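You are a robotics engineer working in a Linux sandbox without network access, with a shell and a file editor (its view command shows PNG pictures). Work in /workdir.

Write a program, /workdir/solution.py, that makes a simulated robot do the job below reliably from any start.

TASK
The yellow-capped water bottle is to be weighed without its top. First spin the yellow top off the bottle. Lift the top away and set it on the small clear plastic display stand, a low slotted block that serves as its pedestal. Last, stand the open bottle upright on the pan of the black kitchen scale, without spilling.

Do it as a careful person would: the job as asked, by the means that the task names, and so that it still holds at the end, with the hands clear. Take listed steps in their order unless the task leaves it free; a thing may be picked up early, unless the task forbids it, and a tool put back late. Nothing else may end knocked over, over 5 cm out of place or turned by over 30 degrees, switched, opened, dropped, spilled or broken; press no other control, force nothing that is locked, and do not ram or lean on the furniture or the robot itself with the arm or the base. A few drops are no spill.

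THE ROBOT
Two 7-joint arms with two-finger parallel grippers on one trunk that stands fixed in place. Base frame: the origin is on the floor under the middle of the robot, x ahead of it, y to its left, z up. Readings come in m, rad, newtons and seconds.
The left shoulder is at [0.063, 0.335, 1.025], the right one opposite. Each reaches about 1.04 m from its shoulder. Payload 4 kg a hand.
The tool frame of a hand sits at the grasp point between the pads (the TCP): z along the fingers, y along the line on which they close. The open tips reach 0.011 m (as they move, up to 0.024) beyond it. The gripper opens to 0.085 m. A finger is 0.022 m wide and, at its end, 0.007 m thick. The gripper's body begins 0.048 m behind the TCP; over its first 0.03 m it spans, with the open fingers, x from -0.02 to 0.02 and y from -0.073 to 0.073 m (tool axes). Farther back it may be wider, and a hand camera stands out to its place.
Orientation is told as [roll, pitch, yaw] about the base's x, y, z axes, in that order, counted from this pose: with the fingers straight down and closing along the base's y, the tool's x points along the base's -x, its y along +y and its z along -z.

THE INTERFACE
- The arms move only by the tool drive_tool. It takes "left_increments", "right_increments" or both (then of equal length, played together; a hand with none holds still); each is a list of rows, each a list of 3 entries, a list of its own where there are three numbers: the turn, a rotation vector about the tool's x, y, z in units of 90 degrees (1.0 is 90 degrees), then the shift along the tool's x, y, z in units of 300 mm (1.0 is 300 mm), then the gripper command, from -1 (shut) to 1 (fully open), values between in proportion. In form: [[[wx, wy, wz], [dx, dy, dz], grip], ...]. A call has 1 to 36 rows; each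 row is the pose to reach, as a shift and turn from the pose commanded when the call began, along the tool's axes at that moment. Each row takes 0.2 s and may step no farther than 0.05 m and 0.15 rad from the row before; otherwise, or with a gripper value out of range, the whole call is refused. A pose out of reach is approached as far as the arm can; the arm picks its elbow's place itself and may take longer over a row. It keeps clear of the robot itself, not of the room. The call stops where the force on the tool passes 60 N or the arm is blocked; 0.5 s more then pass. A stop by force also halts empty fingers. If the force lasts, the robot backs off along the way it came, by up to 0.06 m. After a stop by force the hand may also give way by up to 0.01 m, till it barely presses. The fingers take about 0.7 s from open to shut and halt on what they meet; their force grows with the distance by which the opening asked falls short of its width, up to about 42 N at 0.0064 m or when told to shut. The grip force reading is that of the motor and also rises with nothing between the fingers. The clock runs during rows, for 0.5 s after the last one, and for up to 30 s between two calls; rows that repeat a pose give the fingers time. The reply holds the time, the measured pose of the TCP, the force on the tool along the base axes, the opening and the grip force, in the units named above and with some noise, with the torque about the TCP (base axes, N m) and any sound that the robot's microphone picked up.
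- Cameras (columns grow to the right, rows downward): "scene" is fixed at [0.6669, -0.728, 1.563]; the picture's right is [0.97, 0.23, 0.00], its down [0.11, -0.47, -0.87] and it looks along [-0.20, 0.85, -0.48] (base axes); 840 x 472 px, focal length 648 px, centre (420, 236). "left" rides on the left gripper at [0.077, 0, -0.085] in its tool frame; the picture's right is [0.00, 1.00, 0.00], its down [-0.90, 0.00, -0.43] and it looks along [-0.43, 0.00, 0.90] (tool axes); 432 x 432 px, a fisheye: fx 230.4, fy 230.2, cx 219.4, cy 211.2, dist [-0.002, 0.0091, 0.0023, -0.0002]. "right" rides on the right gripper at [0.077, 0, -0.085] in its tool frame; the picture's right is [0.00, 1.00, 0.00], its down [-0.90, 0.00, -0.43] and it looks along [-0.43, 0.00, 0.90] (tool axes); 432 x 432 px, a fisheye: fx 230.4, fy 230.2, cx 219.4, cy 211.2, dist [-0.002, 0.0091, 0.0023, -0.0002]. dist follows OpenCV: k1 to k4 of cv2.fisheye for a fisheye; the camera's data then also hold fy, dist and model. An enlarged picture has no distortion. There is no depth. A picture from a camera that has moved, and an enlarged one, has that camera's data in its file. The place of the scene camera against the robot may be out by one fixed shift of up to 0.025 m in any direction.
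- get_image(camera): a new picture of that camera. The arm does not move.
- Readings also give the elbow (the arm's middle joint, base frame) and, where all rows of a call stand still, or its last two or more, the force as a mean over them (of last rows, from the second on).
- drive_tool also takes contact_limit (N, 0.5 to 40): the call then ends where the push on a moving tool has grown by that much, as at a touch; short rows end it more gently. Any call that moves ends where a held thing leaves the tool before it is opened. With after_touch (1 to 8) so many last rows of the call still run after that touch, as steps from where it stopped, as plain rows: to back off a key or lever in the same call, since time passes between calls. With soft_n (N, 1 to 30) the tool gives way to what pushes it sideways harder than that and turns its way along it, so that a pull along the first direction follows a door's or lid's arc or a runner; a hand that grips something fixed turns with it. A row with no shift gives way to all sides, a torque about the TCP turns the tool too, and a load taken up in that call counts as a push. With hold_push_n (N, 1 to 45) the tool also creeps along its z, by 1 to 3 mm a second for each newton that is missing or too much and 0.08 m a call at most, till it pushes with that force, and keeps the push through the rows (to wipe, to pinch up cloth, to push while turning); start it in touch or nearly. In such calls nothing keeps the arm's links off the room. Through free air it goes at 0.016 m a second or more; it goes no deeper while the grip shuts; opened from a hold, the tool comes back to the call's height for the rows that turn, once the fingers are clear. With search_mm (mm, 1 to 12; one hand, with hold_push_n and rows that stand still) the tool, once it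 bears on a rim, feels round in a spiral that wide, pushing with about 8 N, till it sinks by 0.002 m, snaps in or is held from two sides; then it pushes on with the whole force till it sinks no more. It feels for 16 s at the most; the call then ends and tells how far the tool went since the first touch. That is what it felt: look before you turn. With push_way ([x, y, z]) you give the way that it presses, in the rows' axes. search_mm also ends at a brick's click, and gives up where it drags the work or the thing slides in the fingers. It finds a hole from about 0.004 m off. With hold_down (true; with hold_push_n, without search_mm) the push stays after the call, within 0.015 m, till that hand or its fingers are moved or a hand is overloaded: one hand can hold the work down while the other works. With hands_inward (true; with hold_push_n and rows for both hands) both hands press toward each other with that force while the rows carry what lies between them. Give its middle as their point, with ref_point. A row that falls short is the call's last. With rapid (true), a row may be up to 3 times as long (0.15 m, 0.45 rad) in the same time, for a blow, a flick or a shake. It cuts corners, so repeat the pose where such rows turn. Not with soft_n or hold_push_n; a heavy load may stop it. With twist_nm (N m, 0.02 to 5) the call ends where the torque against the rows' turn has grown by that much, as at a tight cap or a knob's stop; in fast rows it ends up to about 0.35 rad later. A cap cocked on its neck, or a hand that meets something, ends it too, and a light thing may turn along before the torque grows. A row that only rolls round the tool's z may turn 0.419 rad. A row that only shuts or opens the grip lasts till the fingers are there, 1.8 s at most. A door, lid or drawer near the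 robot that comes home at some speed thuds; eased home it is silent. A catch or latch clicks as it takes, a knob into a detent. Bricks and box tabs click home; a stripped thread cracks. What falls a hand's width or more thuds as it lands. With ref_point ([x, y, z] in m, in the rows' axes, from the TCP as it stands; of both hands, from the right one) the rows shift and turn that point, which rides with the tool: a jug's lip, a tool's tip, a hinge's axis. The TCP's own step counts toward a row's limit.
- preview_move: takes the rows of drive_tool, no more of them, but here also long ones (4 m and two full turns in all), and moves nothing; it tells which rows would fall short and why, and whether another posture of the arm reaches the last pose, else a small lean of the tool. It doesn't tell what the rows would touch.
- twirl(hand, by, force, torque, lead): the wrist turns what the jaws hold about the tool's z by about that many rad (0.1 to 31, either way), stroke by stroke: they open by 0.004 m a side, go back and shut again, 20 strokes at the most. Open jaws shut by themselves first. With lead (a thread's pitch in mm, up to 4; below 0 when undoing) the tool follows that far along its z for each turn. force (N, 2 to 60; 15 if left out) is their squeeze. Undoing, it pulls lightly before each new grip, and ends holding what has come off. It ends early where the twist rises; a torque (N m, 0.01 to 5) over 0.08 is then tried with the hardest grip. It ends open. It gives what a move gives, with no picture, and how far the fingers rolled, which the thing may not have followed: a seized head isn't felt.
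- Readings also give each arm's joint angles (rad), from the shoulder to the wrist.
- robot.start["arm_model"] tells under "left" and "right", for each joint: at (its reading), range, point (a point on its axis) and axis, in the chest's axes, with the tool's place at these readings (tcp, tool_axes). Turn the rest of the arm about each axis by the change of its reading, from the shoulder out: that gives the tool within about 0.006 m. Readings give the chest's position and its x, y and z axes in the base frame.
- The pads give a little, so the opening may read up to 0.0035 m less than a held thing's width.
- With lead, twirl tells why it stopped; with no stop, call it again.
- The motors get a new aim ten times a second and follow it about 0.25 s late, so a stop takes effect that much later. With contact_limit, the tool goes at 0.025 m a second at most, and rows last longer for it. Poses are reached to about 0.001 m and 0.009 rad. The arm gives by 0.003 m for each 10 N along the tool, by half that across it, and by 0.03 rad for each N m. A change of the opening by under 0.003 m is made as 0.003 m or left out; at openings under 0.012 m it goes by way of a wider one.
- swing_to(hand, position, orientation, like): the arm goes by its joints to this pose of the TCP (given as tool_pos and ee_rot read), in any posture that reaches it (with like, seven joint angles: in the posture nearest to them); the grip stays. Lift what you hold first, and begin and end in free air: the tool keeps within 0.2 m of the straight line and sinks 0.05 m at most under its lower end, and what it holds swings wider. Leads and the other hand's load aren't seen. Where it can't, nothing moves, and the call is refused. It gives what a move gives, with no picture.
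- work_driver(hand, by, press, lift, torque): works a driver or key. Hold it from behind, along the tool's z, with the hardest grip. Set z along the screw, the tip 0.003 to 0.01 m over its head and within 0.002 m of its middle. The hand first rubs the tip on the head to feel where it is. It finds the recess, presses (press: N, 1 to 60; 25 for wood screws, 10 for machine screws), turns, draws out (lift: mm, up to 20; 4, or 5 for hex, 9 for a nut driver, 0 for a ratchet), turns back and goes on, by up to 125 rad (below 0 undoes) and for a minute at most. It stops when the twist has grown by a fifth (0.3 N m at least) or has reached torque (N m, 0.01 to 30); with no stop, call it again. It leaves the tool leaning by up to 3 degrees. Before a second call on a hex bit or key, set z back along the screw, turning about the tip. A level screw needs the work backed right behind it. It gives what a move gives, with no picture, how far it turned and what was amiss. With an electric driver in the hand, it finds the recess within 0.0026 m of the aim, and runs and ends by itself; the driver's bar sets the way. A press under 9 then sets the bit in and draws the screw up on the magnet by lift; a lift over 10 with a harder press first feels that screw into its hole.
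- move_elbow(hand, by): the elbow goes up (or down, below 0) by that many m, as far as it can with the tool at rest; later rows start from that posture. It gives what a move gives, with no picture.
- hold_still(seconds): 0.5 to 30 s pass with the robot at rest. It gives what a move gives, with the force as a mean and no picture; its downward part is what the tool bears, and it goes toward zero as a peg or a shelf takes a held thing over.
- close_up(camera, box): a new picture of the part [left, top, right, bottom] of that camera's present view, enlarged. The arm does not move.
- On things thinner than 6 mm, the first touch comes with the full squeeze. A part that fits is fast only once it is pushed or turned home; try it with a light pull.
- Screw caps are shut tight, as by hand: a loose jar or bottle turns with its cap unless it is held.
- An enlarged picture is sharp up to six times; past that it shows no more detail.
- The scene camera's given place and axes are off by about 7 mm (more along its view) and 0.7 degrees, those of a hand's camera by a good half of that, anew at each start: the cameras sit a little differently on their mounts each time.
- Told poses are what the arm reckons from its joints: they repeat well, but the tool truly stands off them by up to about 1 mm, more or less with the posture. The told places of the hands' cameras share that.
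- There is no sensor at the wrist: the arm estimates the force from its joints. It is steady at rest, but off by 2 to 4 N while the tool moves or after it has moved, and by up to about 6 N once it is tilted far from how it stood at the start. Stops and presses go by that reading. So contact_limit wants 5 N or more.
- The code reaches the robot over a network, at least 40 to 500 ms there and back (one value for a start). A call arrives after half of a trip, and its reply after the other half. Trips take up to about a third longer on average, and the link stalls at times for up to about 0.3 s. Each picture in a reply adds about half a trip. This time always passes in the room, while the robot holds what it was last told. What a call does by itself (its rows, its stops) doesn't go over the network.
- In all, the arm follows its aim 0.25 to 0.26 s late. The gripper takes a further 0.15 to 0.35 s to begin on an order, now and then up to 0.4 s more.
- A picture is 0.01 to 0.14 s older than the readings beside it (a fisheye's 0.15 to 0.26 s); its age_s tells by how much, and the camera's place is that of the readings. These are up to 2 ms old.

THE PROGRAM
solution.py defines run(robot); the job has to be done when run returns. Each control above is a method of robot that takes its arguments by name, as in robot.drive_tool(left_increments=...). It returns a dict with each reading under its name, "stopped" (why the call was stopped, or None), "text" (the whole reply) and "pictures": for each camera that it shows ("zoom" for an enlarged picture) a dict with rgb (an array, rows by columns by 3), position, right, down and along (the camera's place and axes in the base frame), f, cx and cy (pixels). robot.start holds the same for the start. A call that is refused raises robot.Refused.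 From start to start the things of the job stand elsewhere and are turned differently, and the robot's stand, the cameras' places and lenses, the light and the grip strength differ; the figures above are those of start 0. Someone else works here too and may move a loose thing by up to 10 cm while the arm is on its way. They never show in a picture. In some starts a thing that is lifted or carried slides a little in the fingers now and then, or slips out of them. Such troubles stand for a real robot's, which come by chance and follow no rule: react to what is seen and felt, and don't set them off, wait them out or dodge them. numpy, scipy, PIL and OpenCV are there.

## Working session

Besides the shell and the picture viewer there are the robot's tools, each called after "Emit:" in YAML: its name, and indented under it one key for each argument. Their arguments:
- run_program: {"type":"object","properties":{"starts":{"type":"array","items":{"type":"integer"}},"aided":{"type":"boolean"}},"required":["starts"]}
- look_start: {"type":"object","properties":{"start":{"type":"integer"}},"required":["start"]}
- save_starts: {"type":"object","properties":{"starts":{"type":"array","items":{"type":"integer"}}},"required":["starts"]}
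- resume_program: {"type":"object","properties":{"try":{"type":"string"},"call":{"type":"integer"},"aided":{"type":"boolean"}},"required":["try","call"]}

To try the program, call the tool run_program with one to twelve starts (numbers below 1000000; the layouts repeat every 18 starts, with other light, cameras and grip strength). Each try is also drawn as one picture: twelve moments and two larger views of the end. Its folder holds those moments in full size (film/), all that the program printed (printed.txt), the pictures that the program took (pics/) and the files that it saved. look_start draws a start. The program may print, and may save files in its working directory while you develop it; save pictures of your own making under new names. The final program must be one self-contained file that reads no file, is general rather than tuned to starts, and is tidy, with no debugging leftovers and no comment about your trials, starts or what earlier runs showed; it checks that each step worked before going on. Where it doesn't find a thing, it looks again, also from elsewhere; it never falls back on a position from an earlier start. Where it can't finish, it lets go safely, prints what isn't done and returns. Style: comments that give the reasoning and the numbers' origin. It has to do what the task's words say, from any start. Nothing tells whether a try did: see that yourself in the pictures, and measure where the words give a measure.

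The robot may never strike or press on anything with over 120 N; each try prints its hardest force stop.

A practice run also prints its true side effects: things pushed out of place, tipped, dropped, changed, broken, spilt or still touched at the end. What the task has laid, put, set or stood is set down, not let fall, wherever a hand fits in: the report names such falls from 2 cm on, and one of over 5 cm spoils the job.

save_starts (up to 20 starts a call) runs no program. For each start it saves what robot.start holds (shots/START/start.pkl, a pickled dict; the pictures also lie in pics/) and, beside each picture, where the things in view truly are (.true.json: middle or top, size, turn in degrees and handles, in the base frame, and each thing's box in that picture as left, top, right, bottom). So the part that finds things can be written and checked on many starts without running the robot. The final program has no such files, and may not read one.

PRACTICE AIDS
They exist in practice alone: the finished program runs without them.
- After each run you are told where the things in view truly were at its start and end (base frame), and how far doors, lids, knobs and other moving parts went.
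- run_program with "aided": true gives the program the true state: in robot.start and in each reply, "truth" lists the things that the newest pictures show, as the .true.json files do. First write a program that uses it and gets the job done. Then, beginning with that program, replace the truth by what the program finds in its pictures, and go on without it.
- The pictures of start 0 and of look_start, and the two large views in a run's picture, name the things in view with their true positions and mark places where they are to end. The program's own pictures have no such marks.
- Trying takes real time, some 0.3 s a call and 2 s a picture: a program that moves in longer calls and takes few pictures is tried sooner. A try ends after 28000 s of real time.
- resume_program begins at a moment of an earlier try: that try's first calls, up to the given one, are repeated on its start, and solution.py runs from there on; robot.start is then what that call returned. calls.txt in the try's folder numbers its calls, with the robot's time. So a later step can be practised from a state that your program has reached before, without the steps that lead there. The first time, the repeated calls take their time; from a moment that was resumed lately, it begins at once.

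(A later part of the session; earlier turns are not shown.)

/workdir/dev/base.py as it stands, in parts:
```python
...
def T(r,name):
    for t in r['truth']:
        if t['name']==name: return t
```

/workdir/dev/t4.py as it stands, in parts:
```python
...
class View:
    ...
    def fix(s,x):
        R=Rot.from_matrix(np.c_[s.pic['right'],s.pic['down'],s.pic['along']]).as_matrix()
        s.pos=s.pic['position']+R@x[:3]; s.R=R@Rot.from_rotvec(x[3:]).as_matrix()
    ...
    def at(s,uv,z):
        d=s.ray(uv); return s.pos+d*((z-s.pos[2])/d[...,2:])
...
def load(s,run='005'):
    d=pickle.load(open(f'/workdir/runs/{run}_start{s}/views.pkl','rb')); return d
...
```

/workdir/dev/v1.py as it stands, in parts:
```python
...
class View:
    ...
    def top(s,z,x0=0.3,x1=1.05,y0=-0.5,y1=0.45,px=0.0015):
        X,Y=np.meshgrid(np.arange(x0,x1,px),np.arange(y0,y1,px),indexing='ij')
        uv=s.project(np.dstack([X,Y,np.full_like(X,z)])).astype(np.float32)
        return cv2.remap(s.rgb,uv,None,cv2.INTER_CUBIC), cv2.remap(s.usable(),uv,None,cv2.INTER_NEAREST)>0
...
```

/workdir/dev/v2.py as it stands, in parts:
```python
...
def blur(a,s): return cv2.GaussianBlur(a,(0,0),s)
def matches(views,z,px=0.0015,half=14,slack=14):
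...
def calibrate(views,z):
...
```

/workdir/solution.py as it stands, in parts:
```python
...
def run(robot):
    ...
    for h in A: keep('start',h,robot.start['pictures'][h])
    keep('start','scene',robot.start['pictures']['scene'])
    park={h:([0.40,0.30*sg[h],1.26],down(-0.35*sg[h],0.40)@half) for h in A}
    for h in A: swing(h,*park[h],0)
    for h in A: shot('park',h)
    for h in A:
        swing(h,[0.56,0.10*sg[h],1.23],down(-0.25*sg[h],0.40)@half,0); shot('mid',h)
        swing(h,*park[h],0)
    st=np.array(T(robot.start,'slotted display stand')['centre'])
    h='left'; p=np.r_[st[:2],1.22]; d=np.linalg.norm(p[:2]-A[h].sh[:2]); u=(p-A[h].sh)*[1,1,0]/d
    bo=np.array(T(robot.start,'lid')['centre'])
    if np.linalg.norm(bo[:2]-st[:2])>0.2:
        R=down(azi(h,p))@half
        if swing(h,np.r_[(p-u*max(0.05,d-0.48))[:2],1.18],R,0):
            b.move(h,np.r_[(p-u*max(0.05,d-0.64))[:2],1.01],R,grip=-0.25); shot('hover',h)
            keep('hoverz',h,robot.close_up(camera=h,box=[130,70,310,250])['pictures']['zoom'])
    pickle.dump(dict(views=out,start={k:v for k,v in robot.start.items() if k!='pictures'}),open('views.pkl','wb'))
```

```bash
cd /workdir; cat dev/v1.py dev/v2.py > dev/t4.py; cat >> dev/t4.py <<'E'
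np.set_printoptions(precision=1,suppress=True,linewidth=170)
OFF=0.5
for s in (0,5,7,13):
    d=load(s); W=[v for v in d['views'] if v['tag'] in('start','park','mid') and v['hand']!='scene']
    V=[View(v['pic'],v['hand']) for v in W]
    M=matches(V,0.91); sig=np.r_[[0.004]*3,[0.007]*3]
    def res(x,raw=False):
        for k,v in enumerate(V):
            v.fix((x[:6] if v.cam=='left' else x[6:12])+x[13+6*k:19+6*k])
        r=[(a.at(p,x[12])-b.at(q,x[12]))[:,:2].ravel()/0.0005 for a,p,b,q in M]
        if raw: return np.concatenate(r)*0.5
        return np.concatenate(r+[x[:12]/np.r_[sig,sig],x[13:]/np.tile([0.0007]*3+[0.002]*3,6)])
    r=least_squares(res,np.r_[np.zeros(12),0.91,np.zeros(36)],loss='soft_l1',x_scale=0.003); x=r.x
    print(s,x[:6]*1000,x[6:12]*1000,'z %.4f'%x[12],np.median(np.abs(res(x,True))))
    for k,w in enumerate(W):
        st=w['state']; h=w['hand']; R=Rot.from_euler('xyz',st[h+'_ee_rot']).as_matrix()@np.diag([-1.,1,-1])
        print('   ',w['tag'],h,x[13+6*k:19+6*k]*1000,'mount',R.T@(w['pic']['position']-st[h+'_tool_pos'])*1000,w['pic']['age_s'],st[h+'_tool_pos'])
E
python3 dev/t4.py
```

```text
0 [ 1.4  1.1  0.7 -4.7 -2.4  0.4] [ 2.9  2.4  3.3 -2.8 -4.6 -5. ] z 0.9147 0.11048963779247689
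    start left [-1.3 -0.2 -0.1 -1.1 -0.6 -0.2] mount [ 76.2   0.4 -85.5] 0.198 [0.3576, 0.1164, 1.234]
    start right [ 1.2  0.5  0.2 -2.5 -0.3 -0.9] mount [ 77.3   0.1 -84.7] 0.247 [0.3551, -0.1245, 1.2339]
    park left [ 0.3 -0.3 -0.2  0.1  0.6 -0.1] mount [ 77.6  -0.1 -85.1] 0.18 [0.4, 0.2999, 1.2598]
    park right [-0.4 -0.2  0.1  1.5 -0.2  0.3] mount [ 77.2  -0.4 -84.3] 0.242 [0.3999, -0.3, 1.2603]
    mid left [ 0.5  0.7  0.3  0.5 -0.2  0.4] mount [ 77.4  -0.4 -85.2] 0.212 [0.5606, 0.0995, 1.2297]
    mid right [-0.2 -0.1 -0.2  0.1  0.2  0.2] mount [ 76.6  -0.1 -85. ] 0.258 [0.5604, -0.0996, 1.2301]
5 [-1.1 -0.3  8.8  4.2 -1.9 -1.7] [ 0.9  1.7 -1.3  4.  -7.  -2.3] z 0.9086 0.12055152133633174
    start left [-0.9 -0.1 -0.1  0.4 -0.8 -0.2] mount [ 76.5   0.2 -85.6] 0.228 [0.3631, 0.101, 1.234]
    start right [ 0.8  0.3  0.2 -1.2 -0.2 -1. ] mount [ 76.7   0.5 -84.7] 0.185 [0.3285, -0.1831, 1.234]
    park left [ 0.1 -0.1 -0.1  0.8  1.9 -0.1] mount [ 77.2   0.  -85.2] 0.207 [0.4002, 0.2998, 1.2602]
    park right [-0.5 -0.1 -0.1  1.2 -0.7  0.1] mount [ 77.3  -0.2 -84.8] 0.171 [0.3993, -0.3001, 1.2594]
    mid left [ 0.5  0.2  0.4 -1.  -0.9  0.2] mount [ 77.6   0.1 -84.4] 0.234 [0.5599, 0.0996, 1.2305]
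    mid right [-0.1 -0.1 -0.1  0.3  0.5  0.6] mount [ 76.8   0.  -85.2] 0.181 [0.5599, -0.0996, 1.2294]
7 [ 3.6  0.2  2.   1.8 -1.5  6.3] [ 0.2  1.5 -1.1  3.5 -5.4 -1.5] z 0.9043 0.09165135448976208
    start left [ 0.1  0.1 -0.  -0.4  3.   1. ] mount [ 77.4  -0.1 -85.5] 0.203 [0.35, 0.1389, 1.2343]
    start right [ 0. -0. -0.  0. -0.  0.] mount [ 76.9  -0.3 -84.1] 0.201 [0.2997, -0.5852, 1.2341]
    park left [ 0.  -0.4 -0.1  0.4 -0.6 -1. ] mount [ 76.7  -0.3 -85.8] 0.198 [0.4003, 0.2996, 1.26]
    park right [-0.3 -0.4  0.5  0.6 -0.4 -0.1] mount [ 76.7   0.4 -84.4] 0.195 [0.3999, -0.3001, 1.2601]
    mid left [-0.   0.3  0.2  0.1 -1.6  0.4] mount [ 76.7  -0.4 -85.9] 0.189 [0.5597, 0.0995, 1.2296]
    mid right [ 0.3  0.5 -0.5 -0.3  0.1  0. ] mount [ 76.9   0.5 -84.3] 0.192 [0.5604, -0.0996, 1.2301]
13 [ 2.9  0.4 -3.2  9.2 -5.9  3.1] [ 3.  -3.2 12.2  6.6 -2.5 -1.7] z 0.9022 0.1595171837908728
    start left [-0.4  0.   0.2 -0.2  2.6  0.4] mount [ 75.1   0.1 -82.5] 0.218 [0.3512, 0.1346, 1.2341]
    start right [ 0.6  0.1 -0.1  2.4  1.3 -0.3] mount [ 77.3   0.2 -84.5] 0.161 [0.3506, -0.1379, 1.2345]
    park left [ 0.1 -0.5  0.   0.2 -1.  -0.5] mount [ 75.8  -0.6 -82.5] 0.205 [0.3998, 0.2998, 1.2599]
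    park right [-0.8 -0.2  0.5 -0.3 -1.5  0.1] mount [ 76.7  -0.1 -84.3] 0.162 [0.3999, -0.3003, 1.26]
    mid left [ 0.5  0.6 -0.3  0.5 -1.3  0.4] mount [ 76.   -0.6 -81.7] 0.195 [0.5599, 0.0996, 1.23]
    mid right [ 0.1 -0.  -0.2 -0.9 -0.  -0. ] mount [ 76.4   0.2 -84.5] 0.172 [0.56, -0.0994, 1.2297]
```

```bash
cd /workdir; cat dev/v1.py dev/v2.py > dev/t5.py; cat >> dev/t5.py <<'E'
from scipy import ndimage as ni
OFF=0.5
np.set_printoptions(precision=3,suppress=True,linewidth=170)
cal={}
rows=[]
for s in (0,5,7,10,13,15,16,17):
    d=load(s); V=[View(v['pic'],v['hand']) for v in d['views'] if v['tag'] in('start','park','mid') and v['hand']!='scene']
    x=calibrate(V,0.91)[0]; cal[s]=x
    st=[t for t in d['start']['truth'] if t['name'].startswith('slot')][0]; c=st['centre']
    row=[];o=[]
    for v in V[2:]:
        I,m=v.top(x[12]+0.005,c[0]-0.0749,c[0]+0.075,c[1]-0.0749,c[1]+0.075,0.0015)
        L=np.log(I.astype(np.float32)+3); L-=np.median(L.reshape(-1,3),0)
        f=[blur(L[...,1]-L[...,0],1.5),blur(L[...,2]-L[...,1],1.5),blur(L.mean(2),1.5)]
        g=L.mean(2); e=np.sqrt(blur((blur(g,0.7)-blur(g,2.5))**2,2))
        o.append(np.array([a[40:60,40:60].mean() for a in f]+[e[40:60,40:60].mean()/np.median(e),np.std(f[0][:20])]) if m[50,50] else None)
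        row+= [I, np.dstack([np.clip(128+f[0]*1500,0,255)]*3).astype(np.uint8), np.dstack([np.clip(128+f[2]*500,0,255)]*3).astype(np.uint8)]
    print(s,*o)
    rows.append(np.hstack(row))
pickle.dump(cal,open('dev/cal.pkl','wb'))
cv2.imwrite('dev/v.png',np.vstack(rows)[:,:,::-1])
E
python3 dev/t5.py
```

```text
0 [0.033 0.013 0.054 1.185 0.003] [0.042 0.014 0.046 0.642 0.002] [0.027 0.012 0.076 1.274 0.004] [0.036 0.014 0.055 1.229 0.002]
5 [0.039 0.012 0.027 1.239 0.002] [0.039 0.013 0.054 0.573 0.003] [0.032 0.012 0.076 0.976 0.002] [0.036 0.025 0.046 0.917 0.003]
7 [ 0.037  0.013 -0.007  1.162  0.002] [0.036 0.007 0.015 0.909 0.002] [ 0.03   0.011 -0.008  1.203  0.005] [ 0.024  0.001 -0.014  0.889  0.004]
10 [ 0.04   0.008 -0.044  0.901  0.002] [0.035 0.009 0.021 1.161 0.034] None [0.007 0.034 0.098 0.633 0.007]
13 [0.038 0.014 0.01  1.018 0.003] [ 0.058  0.041 -0.128  1.547  0.006] [0.03  0.012 0.039 1.152 0.003] [0.032 0.01  0.047 0.841 0.017]
15 [0.039 0.015 0.025 0.876 0.004] [0.036 0.014 0.066 0.921 0.002] [0.029 0.011 0.067 0.962 0.003] [0.036 0.014 0.125 1.102 0.002]
16 [0.03  0.013 0.032 1.324 0.004] [0.041 0.016 0.087 0.666 0.009] [0.031 0.013 0.054 1.106 0.004] [0.03  0.018 0.073 0.891 0.002]
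17 [0.03  0.011 0.071 0.928 0.007] [0.024 0.014 0.032 1.107 0.006] None [0.034 0.009 0.05  0.958 0.006]
```

View /workdir/dev/v.png

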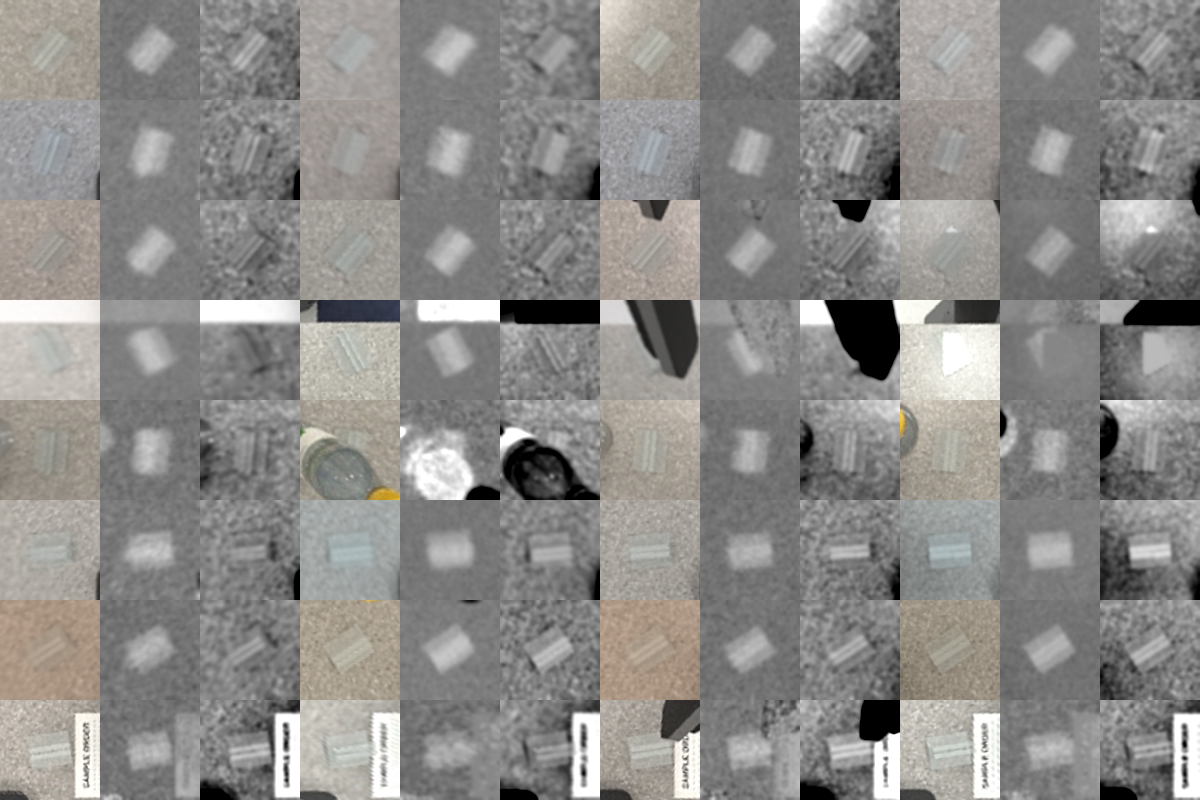

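```bash
cd /workdir; cat dev/v1.py dev/v2.py > dev/t6.py; cat >> dev/t6.py <<'E'
OFF=0.5
cal=pickle.load(open('dev/cal.pkl','rb')); rows=[]
for s in (0,7,10,17):
    d=load(s); x=cal[s]; c=[t for t in d['start']['truth'] if t['name'].startswith('slot')][0]['centre']; row=[]
    for v in d['views']:
        if v['tag'].startswith('hover'):
            V=View(v['pic'],'left',x[:6])
            if v['tag']=='hover': row.append(cv2.resize(V.rgb,(300,300)))
            I,m=V.top(x[12]+0.003,c[0]-0.0749,c[0]+0.075,c[1]-0.0749,c[1]+0.075,0.0005)
            L=np.log(I.astype(np.float32)+3); L-=np.median(L[100:200,60:240].reshape(-1,3),0)
            row+=[I,np.dstack([np.clip(128+blur(L[...,1]-L[...,0],1.5)*2000,0,255)]*3).astype(np.uint8)]
    rows.append(np.hstack(row))
cv2.imwrite('dev/v.png',np.vstack(rows)[:,:,::-1])
E
python3 dev/t6.py
```

```text
(no output)
```

View /workdir/dev/v.png

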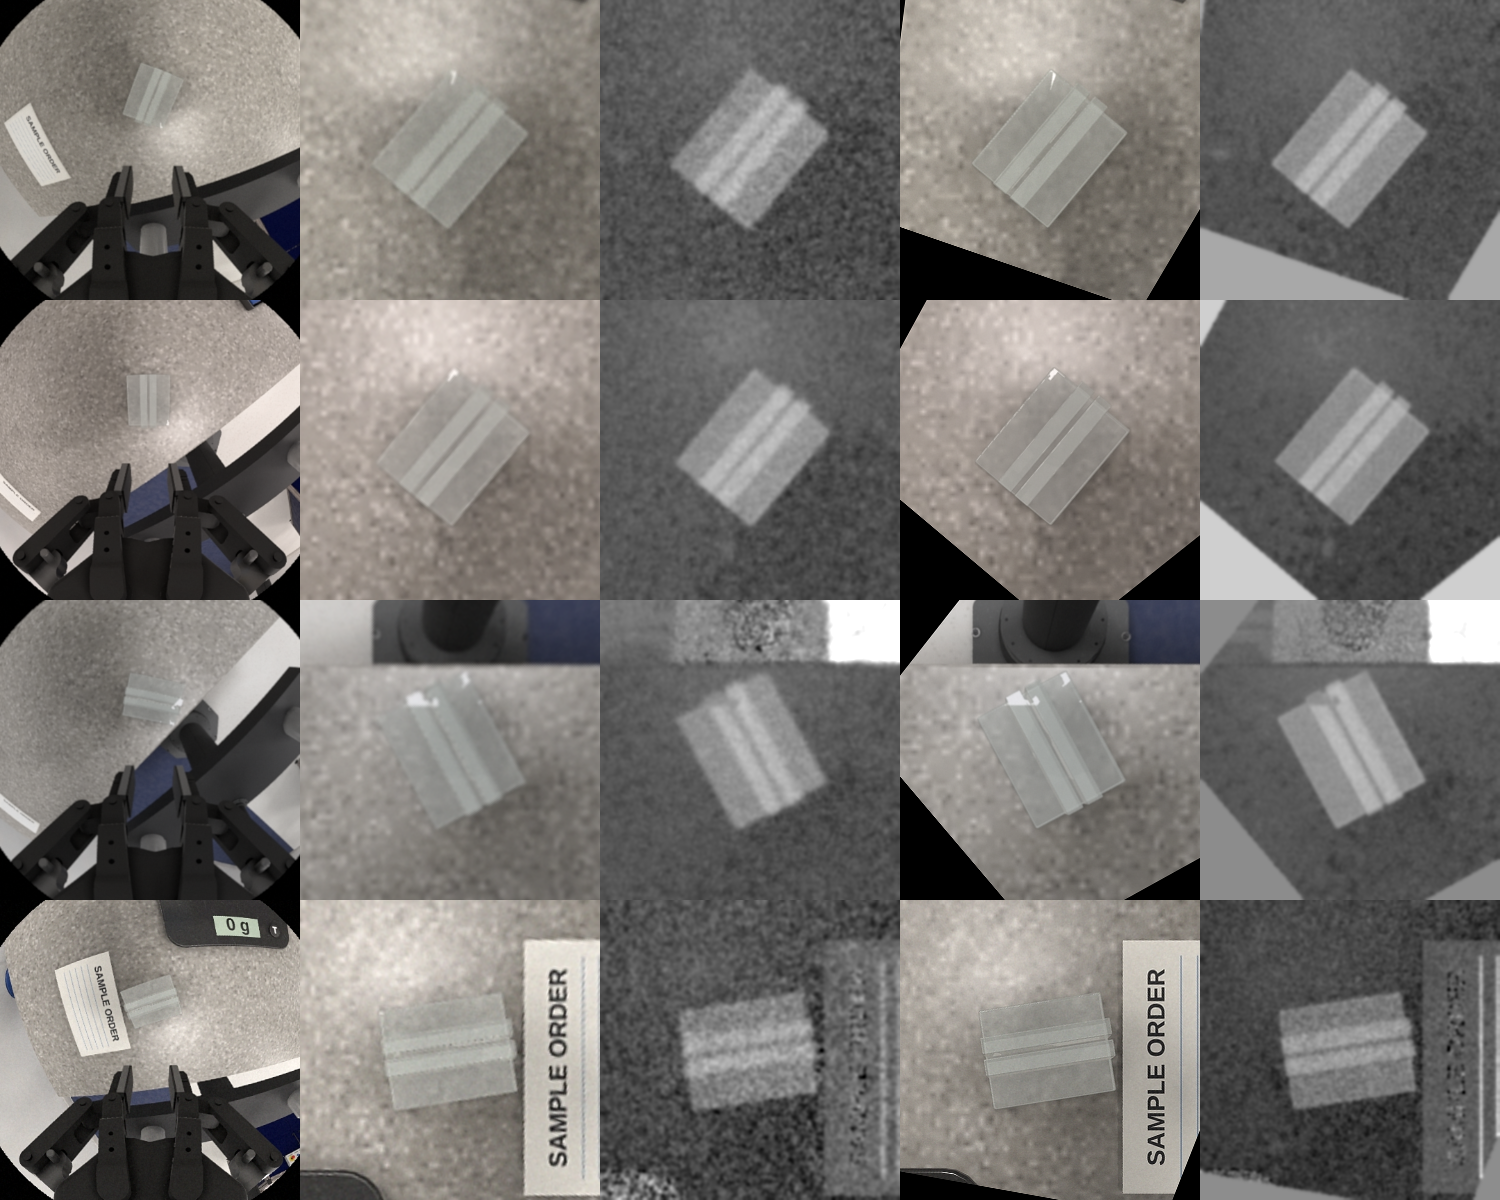

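```bash
mkdir -p /workdir/src; cd /workdir/src; cat > a_head.py <<'E'
"""Unscrew the water bottle's cap, set it on the clear stand, stand the bottle on the scale.

Both hand cameras first map the counter. One hand (the holder) takes the bottle from the side,
stands it where the other hand (the capper) reaches its top from above, and keeps hold of it.
The capper spins the cap off and sets it on the stand's ridges. Last, the holder carries the
open bottle, upright and low, to the pan. All numbers are in m, rad and N, in the base frame.
"""
import warnings
from itertools import combinations

import cv2
import numpy as np
from scipy import ndimage, optimize, sparse
from scipy.spatial.distance import cdist
from scipy.spatial.transform import Rotation

# The things' own sizes. Heights count from what the thing stands on.
BOTTLE_RADIUS = 0.032
CAP_RADIUS = 0.016
CAP_HEIGHT = 0.013
CAP_TOP = 0.216                 # of the shut bottle
MARK_SHUT = 0.2065              # middle of all that is yellow on the shut bottle: cap and seal ring
MARK_OPEN = 0.199               # middle of the yellow seal ring, which stays on the neck
GRIP_HEIGHT = 0.105             # top of the label: straight wall, above the centre of weight
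STAND_SIZE = (0.062, 0.050)     # its plate; two ridges, 0.015 across together, run the long way
STAND_PLATE = 0.003
STAND_TOP = 0.014
SCALE_SIZE = (0.220, 0.170)
SCALE_TOP = 0.018
PAN_SHIFT = 0.018               # from the scale's middle to the pan's, away from the display
DISPLAY_SHIFT = 0.083           # from the scale's middle to its display and tare key

# The hand. Its tips move forward as they close: 0.011 past the TCP when open, 0.024 when shut.
FULL_WIDTH = 0.085
CAP_WIDTH = 0.055               # opening that leaves 0.01 of air on each side of the cap
TIP_SHUT = 0.024
TIP_ON_CAP = 0.0225
CAMERA_OUT = 0.077

UP = np.array([0.0, 0.0, 1.0])
FINGERS_DOWN = np.diag([-1.0, 1.0, -1.0])       # the tool's axes at roll, pitch, yaw = 0


class Trouble(Exception):
    """A step did not work out."""


class Slipped(Trouble):
    """What a hand held is no longer in it."""


# ------------------------------------------------------------------------------------ geometry

def norm(v):
    return float(np.linalg.norm(v))


def wrap(angle):
    return (angle + np.pi) % (2 * np.pi) - np.pi


def heading(angle):
    return np.array([np.cos(angle), np.sin(angle), 0.0])


def at_height(point, z):
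    return np.array([point[0], point[1], z])


def turned(vector):
    return Rotation.from_rotvec(vector).as_matrix()


def turn_between(first, second):
    """The turn from one set of axes to another, as a vector along the first."""
    return Rotation.from_matrix(first.T @ second).as_rotvec()


def level_hand(yaw):
    """Tool axes with level fingers that point along yaw, and the camera on top."""
    return np.column_stack([UP, np.cross(heading(yaw), UP), heading(yaw)])


def hanging_hand(camera_yaw, lean=0.0, lean_yaw=0.0):
    """Tool axes with the fingers down and the camera toward camera_yaw, leant toward lean_yaw."""
    upright = np.column_stack([heading(camera_yaw), np.cross(heading(camera_yaw), UP), -UP])
    return turned(lean * np.cross(heading(lean_yaw), UP)) @ upright


def line(start, end, step, turn):
    """Poses (place, axes) on the straight way from start to end, without the start."""
    spin = turn_between(start[1], end[1])
    count = int(np.ceil(max(norm(end[0] - start[0]) / step, norm(spin) / turn, 1)))
    return [(start[0] + (end[0] - start[0]) * k / count, start[1] @ turned(spin * k / count))
            for k in range(1, count + 1)]


def clearance(first, second):
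    """The least gap between two sets of balls, each a row (x, y, z, radius)."""
    if not len(first) or not len(second):
        return np.inf
    return float((cdist(first[:, :3], second[:, :3]) - first[:, 3:] - second[:, 3]).min())


def bottle_balls(foot):
    """Balls that cover a bottle: its straight wall, then the shoulder and neck."""
    return np.array([[foot[0], foot[1], foot[2] + z, radius] for z, radius in (
        (0.015, 0.038), (0.05, 0.038), (0.085, 0.038), (0.12, 0.038), (0.155, 0.035),
        (0.185, 0.024), (0.208, 0.021))])


class Arm:
    """An arm's latest readings, and a model of its postures with the elbow up."""

    def __init__(self, name, start):
        model = start["arm_model"][name]
        points = np.array(model["point"] + [model["tcp"]]) @ np.array(start["chest axes"])
        points += start["chest position"]
        self.name = name
        self.side = 1 if name == "left" else -1
        self.shoulder = points[1]
        self.upper, self.fore, self.hand = (norm(points[k + 2] - points[k]) for k in (1, 3, 5))
        self.limits = np.array(model["range"])
        self.asked_width = FULL_WIDTH
        self.mount_error = np.zeros(6)
        self.read(start)

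    def read(self, reply):
        self.pos = np.array(reply[self.name + "_tool_pos"])
        self.rot = Rotation.from_euler("xyz", reply[self.name + "_ee_rot"]).as_matrix()
        self.rot = self.rot @ FINGERS_DOWN
        self.elbow = np.array(reply[self.name + "_elbow"])
        self.width = reply[self.name + "_width"]
        self.force = np.array(reply[self.name + "_ft_force"])

    @property
    def pose(self):
        return self.pos, self.rot

    def bearing(self, point):
        return np.arctan2(point[1] - self.shoulder[1], point[0] - self.shoulder[0])

    def distance(self, point):
        return norm(point[:2] - self.shoulder[:2])

    def posture(self, pos, rot):
        """The joint angles and the elbow's place for a pose; None if it is near a joint's end."""
        span = pos - self.hand * rot[:, 2] - self.shoulder
        cosine = (span @ span - self.upper ** 2 - self.fore ** 2) / (2 * self.upper * self.fore)
        bend = np.arccos(np.clip(cosine, -1, 1))
        if bend < 0.35:         # nearer to straight, the elbow races for a small step of the tool
            return None
        yaw = np.arctan2(span[1], span[0])
        pitch = np.arctan2(norm(span[:2]), span[2]) - np.arctan2(
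            self.fore * np.sin(bend), self.upper + self.fore * np.cos(bend))
        across = np.cross(UP, heading(yaw))
        along = np.sin(pitch + bend) * heading(yaw) + np.cos(pitch + bend) * UP
        # The wrist's joints are z-y-z angles from the forearm; a level hand bends it upward.
        wrist = np.array([np.cross(across, along), across, along]) @ rot * [-1, -1, 1]
        way = -1 if rot[2, 2] > -0.1 or wrist[0, 2] < 0 else 1
        angles = np.array([-self.side * yaw, pitch, 0.0, bend,
                           self.side * np.arctan2(way * wrist[1, 2], way * wrist[0, 2]),
                           way * np.arccos(np.clip(wrist[2, 2], -1, 1)),
                           self.side * np.arctan2(way * wrist[2, 1], -way * wrist[2, 0])])
        if np.any(angles < self.limits[:, 0] + 0.07) or np.any(angles > self.limits[:, 1] - 0.07):
            return None
        elbow = self.shoulder + self.upper * (np.sin(pitch) * heading(yaw) + np.cos(pitch) * UP)
        return angles, elbow

    def balls(self, pos, rot, elbow, width):
        """Balls that cover the arm; the hand's sizes are those told for the robot, rounded up."""
        wrist = pos - self.hand * rot[:, 2]
        share = np.linspace(0.2, 1, 5)[:, None]
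        links = np.vstack([self.shoulder + share * (elbow - self.shoulder),
                           elbow + share * (wrist - elbow)])
        parts = [[0, 0, z, 0.05] for z in (-0.25, -0.19, -0.135, -0.085)]
        parts += [[CAMERA_OUT, 0, -0.095, 0.032], [-0.045, 0, -0.11, 0.028]]
        for way in (1, -1):
            parts += [[0.055, way * 0.025, -0.16, 0.035], [0, way * 0.035, -0.05, 0.03],
                      [0, way * (width / 2 + 0.02), -0.033, 0.026],
                      [0, way * (width / 2 + 0.006), -0.012, 0.018],
                      [0, way * (width / 2 + 0.004), 0.009, 0.018]]
        parts = np.array(parts)
        return np.vstack([np.column_stack([links, np.full(len(links), 0.055)]),
                          np.column_stack([pos + parts[:, :3] @ rot.T, parts[:, 3]])])

    def balls_now(self):
        return self.balls(self.pos, self.rot, self.elbow, self.width)

    def balls_along(self, poses, width):
        """The balls at all of these poses together; None if one of them is out of reach."""
        found = []
        for pose in poses:
            posture = self.posture(*pose)
            if posture is None:
                return None
            found.append(self.balls(*pose, posture[1], width))
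        return np.vstack(found)

    def least_slant(self, point, room=0.0):
        """How far a level hand at point must turn from the line to its shoulder.

        The folded elbow keeps the wrist 0.245 from the shoulder; 0.275 leaves a margin. room is
        how far the hand must also be able to back away.
        """
        reach = self.distance(point)
        return max(np.arccos(np.clip((reach ** 2 + back ** 2 - 0.275 ** 2) / (2 * reach * back),
                                     -1, 1)) for back in (self.hand, self.hand + room))

    def slanted(self, point, slant):
        """Level tool axes at point; the slant swings the wrist away from the robot's middle."""
        return level_hand(self.bearing(point) - self.side * slant)

    def over(self, point, camera_yaw, rise=0.0):
        """Axes for fingertips at point and up to rise above it: upright, or leant just enough."""
        for lean in np.arange(0.0, 0.75, 0.02):
            rot = hanging_hand(camera_yaw, lean, self.bearing(point))
            if self.posture(point + rise * UP - TIP_ON_CAP * rot[:, 2], rot):
                return rot
        return None

    def lookout(self, x, y, z, yaw, lean, camera_out=True):
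        """A pose high over the counter, told for the left arm and mirrored for the right."""
        yaw *= self.side
        return (np.array([x, y * self.side, z]),
                hanging_hand(yaw if camera_out else yaw + np.pi, lean, yaw))


E
cat > b_vision.py <<'E'
# -------------------------------------------------------------------------------------- vision

class Grid:
    """Square cells on a level plane: rows run along x, columns along y."""

    def __init__(self, low, high, cell):
        self.low, self.cell = np.array(low[:2], float), cell
        self.xy = np.dstack(np.meshgrid(np.arange(low[0], high[0], cell),
                                        np.arange(low[1], high[1], cell), indexing="ij"))
        self.shape = self.xy.shape[:2]

    @classmethod
    def ahead(cls, cell):
        """All that the arms can work on in front of the robot."""
        return cls((0.30, -0.55), (1.06, 0.50), cell)

    @classmethod
    def around(cls, point, reach, cell):
        return cls(point[:2] - reach, point[:2] + reach, cell)

    def points(self, z):
        return np.dstack([self.xy, np.full(self.shape, z)])

    def index(self, point):
        cell = np.rint((np.asarray(point)[..., :2] - self.low) / self.cell).astype(int)
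        return tuple(np.moveaxis(np.clip(cell, 0, np.array(self.shape) - 1), -1, 0))

    def blur(self, image, length):
        return cv2.GaussianBlur(image.astype(np.float32), (0, 0), length / self.cell)

    def smooth(self, image, weight, length):
        """The weighted mean of image around each cell."""
        return self.blur(image * weight, length) / (self.blur(weight, length) + 1e-3)


class View:
    """A fisheye picture from a hand, with the pixels that the given balls don't hide."""

    def __init__(self, picture, arm, balls):
        self.rgb, self.arm = picture["rgb"], arm
        self.focal = np.array([picture["f"], picture["fy"]])
        self.centre = np.array([picture["cx"], picture["cy"]]) - 0.5    # pixel middles
        self.dist = picture["dist"]
        self.told_pos = np.array(picture["position"])
        self.told_rot = Rotation.from_matrix(np.column_stack(
            [picture["right"], picture["down"], picture["along"]])).as_matrix()
        self.correct(arm.mount_error)
        rows, columns = np.indices(self.rgb.shape[:2])
        self.pixels = np.dstack([columns, rows]).astype(float)
        self.hide(balls)

    def correct(self, error):
        """Shift and turn the camera, along its own axes, by the error of its mount."""
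        self.pos = self.told_pos + self.told_rot @ error[:3]
        self.rot = self.told_rot @ turned(error[3:])

    def hide(self, balls):
        rays = self.rays(self.pixels[::2, ::2])
        clear = rays @ self.rot[:, 2] > np.cos(0.98)    # the lens's circle ends just beyond
        for ball in balls:
            way = ball[:3] - self.pos
            if norm(way) > ball[3] + 0.015:             # else it is the camera's own housing
                clear &= rays @ way < np.sqrt(way @ way - ball[3] ** 2)
        self.clear = cv2.resize(clear.astype(np.uint8), self.rgb.shape[1::-1],
                                interpolation=cv2.INTER_NEAREST)

    def bent(self, angle):
        return angle * (1 + sum(k * angle ** (2 * n + 2) for n, k in enumerate(self.dist)))

    def project(self, points):
        local = (points - self.pos) @ self.rot
        out = np.linalg.norm(local[..., :2], axis=-1, keepdims=True) + 1e-12
        angle = self.bent(np.arctan2(out, local[..., 2:]))
        return local[..., :2] / out * angle * self.focal + self.centre

    def rays(self, pixels):
        flat = (pixels - self.centre) / self.focal
        angle = out = np.linalg.norm(flat, axis=-1, keepdims=True) + 1e-12
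        for _ in range(3):
            angle = angle - (self.bent(angle) - out)
        return np.concatenate([flat / out * np.sin(angle), np.cos(angle)], axis=-1) @ self.rot.T

    def meet(self, rays, z):
        """Where rays from the camera meet the level plane at z."""
        return self.pos + rays * (z - self.pos[2]) / rays[..., 2:]

    def top(self, grid, z):
        """The picture laid out on the plane at z as log colours, and where it shows that plane."""
        pixels = self.project(grid.points(z)).astype(np.float32)
        colours = np.log(cv2.remap(self.rgb, pixels, None, cv2.INTER_LINEAR) + np.float32(3))
        return colours, cv2.remap(self.clear, pixels, None, cv2.INTER_NEAREST) > 0

    def counter_colour(self, z):
        """Log colour of the bare counter: that of the commonest hue among the cells in view."""
        grid = Grid.ahead(0.005)
        colours, seen = self.top(grid, z)
        colours = grid.blur(colours, 0.005)[seen & (colours.max(axis=2) < np.log(250))]
        if len(colours) < 100:
            return np.full(3, np.log(128))
        tint = colours[:, 1] - colours[:, 0]
        order = np.argsort(tint)
        quarter = len(order) // 4
        first = np.argmin(tint[order[quarter:]] - tint[order[:-quarter]])
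        return colours[order[first:first + quarter]].mean(axis=0)


class Surface:
    """One view's verdict on each cell of a plane, from its colour against the bare counter's.

    Log colour ratios don't depend on the exposure, and taking the counter's off removes the
    colour cast. The stand is 0.03 greener than the counter, against a grain of about 0.004.
    """

    def __init__(self, view, grid, z, counter_z):
        colours, seen = view.top(grid, z)
        self.seen = seen & (colours.max(axis=2) < np.log(253))      # glare tells nothing
        colours = grid.blur(colours, grid.cell) - view.counter_colour(counter_z)
        tint = colours[..., 1] - colours[..., 0]
        blue = colours[..., 2] - colours[..., 1]
        light = colours.mean(axis=2)
        # Shadows and the lamp's sheen change slowly: follow them on the cells that look bare.
        bare = self.seen & (np.abs(tint) < 0.012) & (np.abs(blue) < 0.04) & (np.abs(light) < 0.5)
        tint = tint - grid.smooth(tint, bare, 0.03)
        light = light - grid.smooth(light, bare, 0.03)
        grey = (np.abs(light) < 0.3) & (np.abs(blue) < 0.07)
        self.bare = self.seen & grey & (np.abs(grid.blur(tint, 0.003)) < 0.014)
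        self.stand = np.clip(tint / 0.03, -0.3, 1.5) * (grey & (np.abs(tint) < 0.08))
        self.black = (light < -0.45) & (np.abs(tint) < 0.2) & (np.abs(blue) < 0.2)
        self.display = (tint > 0.07) & (np.abs(light) < 0.6) & (blue < 0)


def pooled(surfaces, name):
    """The mean of one verdict over the views that see each cell, and where any of them does."""
    count = sum(surface.seen.astype(np.float32) for surface in surfaces)
    total = sum(getattr(surface, name) * surface.seen.astype(np.float32) for surface in surfaces)
    return total / np.maximum(count, 1), count > 0


def along_across(xy, middle, yaw):
    offset = xy - middle[:2]
    return offset @ heading(yaw)[:2], offset @ heading(yaw + np.pi / 2)[:2]


def fit_rectangle(grid, evidence, seen, size, ridge=0.0):
    """Middle, yaw and quality (1 at best) of the rectangle that the evidence fills and ends at.

    It is the least-squares match of a pattern that is 1 inside, by ridge more along its middle
    line, with a charge for evidence in a band around it.
    """
    def pattern(xy, middle, yaw):
        along, across = (np.abs(v) for v in along_across(xy, middle, yaw))
        depth = np.minimum(size[0] / 2 - along, size[1] / 2 - across)
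        inside, outer, rib = (np.clip(0.5 + v / (2 * grid.cell), 0, 1)
                              for v in (depth, depth + 0.012, 0.0075 - across))
        shape = inside * (1 + ridge * rib)
        return (2 * shape - (outer - inside)) / area, shape ** 2 / area

    area = size[0] * size[1] / grid.cell ** 2
    seen = seen.astype(np.float32)
    evidence = (evidence * seen).astype(np.float32)
    half = int((norm(size) / 2 + 0.02) / grid.cell)
    stencil = np.moveaxis(np.mgrid[-half:half + 1, -half:half + 1], 0, -1) * grid.cell
    guesses = []
    for yaw in np.arange(0, np.pi, np.pi / 18):
        gain, cost = pattern(stencil, np.zeros(2), yaw)
        score = (cv2.filter2D(evidence, -1, gain, borderType=cv2.BORDER_CONSTANT)
                 - cv2.filter2D(seen, -1, cost, borderType=cv2.BORDER_CONSTANT))
        best = np.unravel_index(score.argmax(), score.shape)
        guesses.append((score[best], *grid.xy[best], yaw))
    guess = np.array(max(guesses)[1:])
    near = np.linalg.norm(grid.xy - guess[:2], axis=2) < norm(size) / 2 + 0.03
    xy, evidence, seen = grid.xy[near], evidence[near], seen[near]

    def misfit(trial):
        gain, cost = pattern(xy, trial, trial[2])
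        return cost @ seen - gain @ evidence

    simplex = guess + np.vstack([np.zeros(3), np.diag([2 * grid.cell, 2 * grid.cell, 0.06])])
    fit = optimize.minimize(misfit, guess, method="Nelder-Mead",
                            options={"initial_simplex": simplex, "xatol": 1e-4})
    return fit.x[:2], fit.x[2], -fit.fun


def find_stand(views, grid, counter_z):
    """The middle of the stand's top and the way its ridges run, or None."""
    surfaces = [Surface(view, grid, counter_z + STAND_PLATE, counter_z) for view in views]
    middle, yaw, quality = fit_rectangle(grid, *pooled(surfaces, "stand"), STAND_SIZE, ridge=0.3)
    return (at_height(middle, counter_z + STAND_TOP), yaw) if quality > 0.4 else None


def find_scale(views, counter_z):
    """The middle of the scale's top and the way from its display to its pan, or None."""
    grid = Grid.ahead(0.004)
    surfaces = [Surface(view, grid, counter_z + SCALE_TOP, counter_z) for view in views]
    black, seen = pooled(surfaces, "black")
    display = pooled(surfaces, "display")[0]
    middle, yaw, quality = fit_rectangle(grid, black, seen, SCALE_SIZE)
    along, across = along_across(grid.xy, middle, yaw)
    window = (np.abs(np.abs(along) - DISPLAY_SHIFT) < 0.02) & (np.abs(across) < 0.035)
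    if (display * np.sign(along))[window].sum() > 0:
        yaw += np.pi
    return (at_height(middle, counter_z + SCALE_TOP), yaw) if quality > 0.4 else None


def yellow_marks(view, counter_z):
    """For each yellow patch: the ray to its middle, and its range if it is as wide as the cap.

    Against the counter's colour the cap has over twice as much green as blue, and little more
    red than green; wood and cardboard are redder and less deep.
    """
    balance = view.counter_colour(counter_z)
    colours = np.log(view.rgb + np.float32(8)) - (balance - balance.mean())
    red, green, blue = np.moveaxis(colours, 2, 0)
    yellow = (green - blue > 0.6) & (red - green > -0.05) & (red - green < 0.38)
    labels, count = ndimage.label(ndimage.binary_dilation(yellow, iterations=2))
    marks = []
    for label in range(1, count + 1):
        rays = view.rays(view.pixels[yellow & (labels == label)])
        if len(rays) < 20:
            continue
        ahead = rays.mean(axis=0) / norm(rays.mean(axis=0))
        across = np.cross(ahead, UP + 1e-6)
        sides = np.array([across, np.cross(ahead, across)]) / norm(across)
        flat = rays @ sides.T / (rays @ ahead)[:, None]
        low, high = flat.min(axis=0), flat.max(axis=0)
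        ray = ahead + (low + high) / 2 @ sides
        marks.append((ray / norm(ray), 2 * CAP_RADIUS / (high[0] - low[0] + 1e-6)))
    return marks


def caps_at(view, z, counter_z):
    """The places on the plane at z of yellow patches that are as wide there as the cap."""
    places = []
    for ray, distance in yellow_marks(view, counter_z):
        place = view.meet(ray, z)
        if 0.75 < (place - view.pos) @ ray / distance < 1.25:
            places.append(place)
    return places


def rough_height(views):
    """The counter's height to about 0.01: the plane on which the views agree best."""
    grid = Grid.ahead(0.008)

    def agreement(z):
        tops = []
        for view in views:
            colours, seen = view.top(grid, z)
            grey = colours.mean(axis=2)
            tops.append((grid.smooth(grey, seen, 0.008) - grid.smooth(grey, seen, 0.03)) * seen)
        return sum((a * b).sum() / (norm(a) * norm(b) + 1e-6) for a, b in combinations(tops, 2))

    return max(np.arange(0.75, 1.02, 0.01), key=agreement)


def match_speckles(views, z):
    """Pixel pairs (view, pixels, view, pixels) that show the same speckles of the counter."""
    grid = Grid.ahead(0.0015)
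    half, slack = 14, 16        # cells: a patch 0.04 wide, sought 0.024 to each side
    reach = half + slack
    tops = []
    for view in views:
        colours, seen = view.top(grid, z)
        grey = colours.mean(axis=2)
        # Edges belong to raised things or the counter's end, and would pull the match off.
        even = seen & (np.abs(grid.blur(grey, 0.003) - grid.blur(grey, 0.0135)) < 0.09)
        tops.append((view, grid.blur(grey, 0.0013) - grid.blur(grey, 0.005),
                     ndimage.minimum_filter(even, 2 * half + 1)))
    lattice = np.zeros(grid.shape, bool)
    lattice[reach:-reach:half, reach:-reach:half] = True
    pairs = []
    for (one, first, first_even), (other, second, second_even) in combinations(tops, 2):
        found = []
        for r, c in np.argwhere(lattice & first_even & second_even):
            score = cv2.matchTemplate(second[r - reach:r + reach + 1, c - reach:c + reach + 1],
                                      first[r - half:r + half + 1, c - half:c + half + 1],
                                      cv2.TM_CCOEFF_NORMED)
            _, best, _, (j, i) = cv2.minMaxLoc(score)
            if best > 0.55 and 0 < min(i, j) and max(i, j) < 2 * slack:
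                peak = [(a - b) / (2 * (a - 2 * best + b) - 1e-9) for a, b in (
                    (score[i - 1, j], score[i + 1, j]), (score[i, j - 1], score[i, j + 1]))]
                shift = (np.array([i, j]) - slack + peak) * grid.cell
                found.append([at_height(grid.xy[r, c], z), at_height(grid.xy[r, c] + shift, z)])
        if len(found) >= 8:
            found = np.array(found)
            pairs.append((one, one.project(found[:, 0]), other, other.project(found[:, 1])))
    return pairs


def calibrate(arms, views, pairs, z, z_error):
    """Fit both cameras' mount errors and the counter's height so that matched speckles meet.

    Gives the height, and the speckles that then do meet: they surely lie on the counter.
    """
    spread = np.tile([0.004] * 3 + [0.007] * 3, 2)      # the mounts' errors as told

    def ends(guess):
        for k, arm in enumerate(arms):
            arm.mount_error = guess[6 * k:6 * k + 6]
        for view in views:
            view.correct(view.arm.mount_error)
        return [(one.meet(one.rays(a), guess[12]), other.meet(other.rays(b), guess[12]))
                for one, a, other, b in pairs]

    def misfit(guess):
        # Each pair of views shares its poses' error of 0.001, so it counts as ten matches.
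        gaps = [(a - b)[:, :2].ravel() / 0.001 * np.sqrt(10 / len(a)) for a, b in ends(guess)]
        return np.concatenate(gaps + [guess[:12] / spread, [(guess[12] - z) / z_error]])

    fit = optimize.least_squares(misfit, np.append(np.zeros(12), z), loss="soft_l1", x_scale=0.003)
    sure = np.vstack([a[np.linalg.norm(a - b, axis=1) < 0.002] for a, b in ends(fit.x)])
    return fit.x[12], sure[:, :2]


E
cd /workdir; cat > dev/t7.py <<'E'
import sys,pickle,time
exec(open('src/a_head.py').read()+open('src/b_vision.py').read())
np.set_printoptions(precision=1,suppress=True,linewidth=170)
_fr=fit_rectangle
def fit_rectangle(*a,**k):
    r=_fr(*a,**k); Q.append(round(r[2],2)); return r
ims=[]
for s in (0,5,7,10,13,15,16,17):
    d=pickle.load(open(f'runs/005_start{s}/views.pkl','rb')); Q=[]
    A={h:Arm(h,d['start']) for h in('left','right')}; V=[];Hv=[]
    t=time.time()
    for v in d['views']:
        if v['hand']=='scene' or v['tag']=='hoverz': continue
        for a in A.values(): a.read(v['state'])
        v['balls']=np.vstack([a.balls_now() for a in A.values()])
        w=View(v['pic'],A[v['hand']],v['balls']); w.b=v['balls']; (Hv if v['tag']=='hover' else V).append(w)
    z0=rough_height(V); P=match_speckles(V,z0); z,sure=calibrate(list(A.values()),V,P,z0,0.02); t1=time.time()-t
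    T={t['name']:t for t in d['start']['truth']}
    caps=[p for v in V for p in caps_at(v,z+MARK_SHUT,z)]
    lid=np.array(T['lid']['centre'])
    for v in V: v.hide(np.vstack([v.b,bottle_balls(at_height(lid,z))]))
    st=find_stand(V,Grid.ahead(0.002),z); sc=find_scale(V,z); ts=T['slotted display stand']
    e=lambda r:((r[0]-ts['centre'])[:2]*1000,round(np.degrees(wrap(2*(r[1]-np.radians(ts['yaw'])))/2)))
    print(s,'z %.2f %.4f'%(z0,z),len(sure),'xmin %.3f'%sure[:,0].min(),'caps',*[(c-lid)[:2]*1000 for c in caps],'| stand',*e(st),'pan',(sc[0]+PAN_SHIFT*heading(sc[1])-T['kitchen scale pan']['top'])[:2]*1000,end=' ')
    for v in Hv:
        v.correct(v.arm.mount_error); print('hover',*e(find_stand([v],Grid.around(st[0],0.08,0.001),z)),end=' ')
    print(*Q,'%.1f %.1f'%(t1,time.time()-t))
    g=Grid.ahead(0.005); S=[Surface(v,g,z,z) for v in V]
    im=np.dstack([pooled(S,k)[0] for k in('stand','bare','black')]); im=(np.clip(im,0,1)*255).astype(np.uint8); im[g.index(sure)]=255
    ims.append(cv2.resize(im,None,fx=2,fy=2,interpolation=0))
    if s==0: top=np.hstack([cv2.resize(v.rgb[:,:,::-1]*np.where(v.clear[...,None],1,np.array([1,0,1])).astype(np.uint8)|np.where(v.clear[...,None],0,np.array([0,0,64])).astype(np.uint8),(420,420)) for v in V[:2]+V[-1:]+Hv])
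cv2.imwrite('dev/v.png',np.vstack([top,np.hstack(ims[:4]),np.hstack(ims[4:])]))
E
python3 dev/t7.py
```

```text
0 z 0.92 0.9098 3150 xmin 0.392 caps [ 1.7 -0.2] [-0.5  0.8] [-0.  -0.5] [1.7 5.1] [-1.  0.] | stand [0.5 1.2] 1 pan [-2.4 -0.5] hover [-0.9  0.3] 0 1.15 0.79 1.31 3.6 7.2
5 z 0.91 0.9076 3637 xmin 0.407 caps [ 0.9 -2.3] [ 0.5 -0.5] | stand [2.8 0.2] 0 pan [-0.4 -0.4] 1.06 0.79 2.5 5.5
7 z 0.90 0.9027 3142 xmin 0.425 caps [ 4.2 -0.4] [-6.2 -5.1] [ 1.  -0.4] [ 1.5 -1.1] | stand [1.5 0. ] 1 pan [-2.4 -2.3] hover [-1.4  1.7] 0 1.03 0.67 1.26 2.6 6.0
10 z 0.92 0.9070 2871 xmin 0.395 caps [-224.6 -350.8] [-13.   -6.8] [ 1.4 -7. ] [ 1.4 -3.1] | stand [ 1.8 -0.1] 0 pan [ 0.6 -1. ] hover [0.5 1.6] 1 1.05 0.8 1.16 2.6 6.0
13 z 0.91 0.9118 2937 xmin 0.409 caps [0.5 0.4] [ 0.3 -2.2] [-0.5 -1.4] [0.6 0.6] [-0.2 -1.2] | stand [ 1.2 -0.2] 0 pan [-3.  -1.5] 1.09 0.8 2.4 5.2
15 z 0.92 0.9105 2876 xmin 0.423 caps [-0.  -1.6] [-0.8 -2. ] | stand [ 1.3 -0.2] 0 pan [-1.1 -1.5] 1.09 0.8 2.0 4.7
16 z 0.91 0.9113 2583 xmin 0.400 caps [-1.2  0.9] [-2.6 -0. ] [-1.  -2.3] [-2.1 -1.8] [-0.8 -0.7] | stand [-0.8 -1.4] -1 pan [-1.6 -3.6] 1.15 0.8 1.7 4.4
17 z 0.91 0.9104 2207 xmin 0.427 caps [ 1.3 -0.4] [ 0.1 -0.1] [-0.3 -0.7] [-0.5 -2. ] [0.2 0.2] [-1.6 -0.2] | stand [ 0.6 -0.6] 1 pan [-1.5 -2. ] hover [-0.2 -1.1] 0 1.05 0.82 1.12 1.9 5.1
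```

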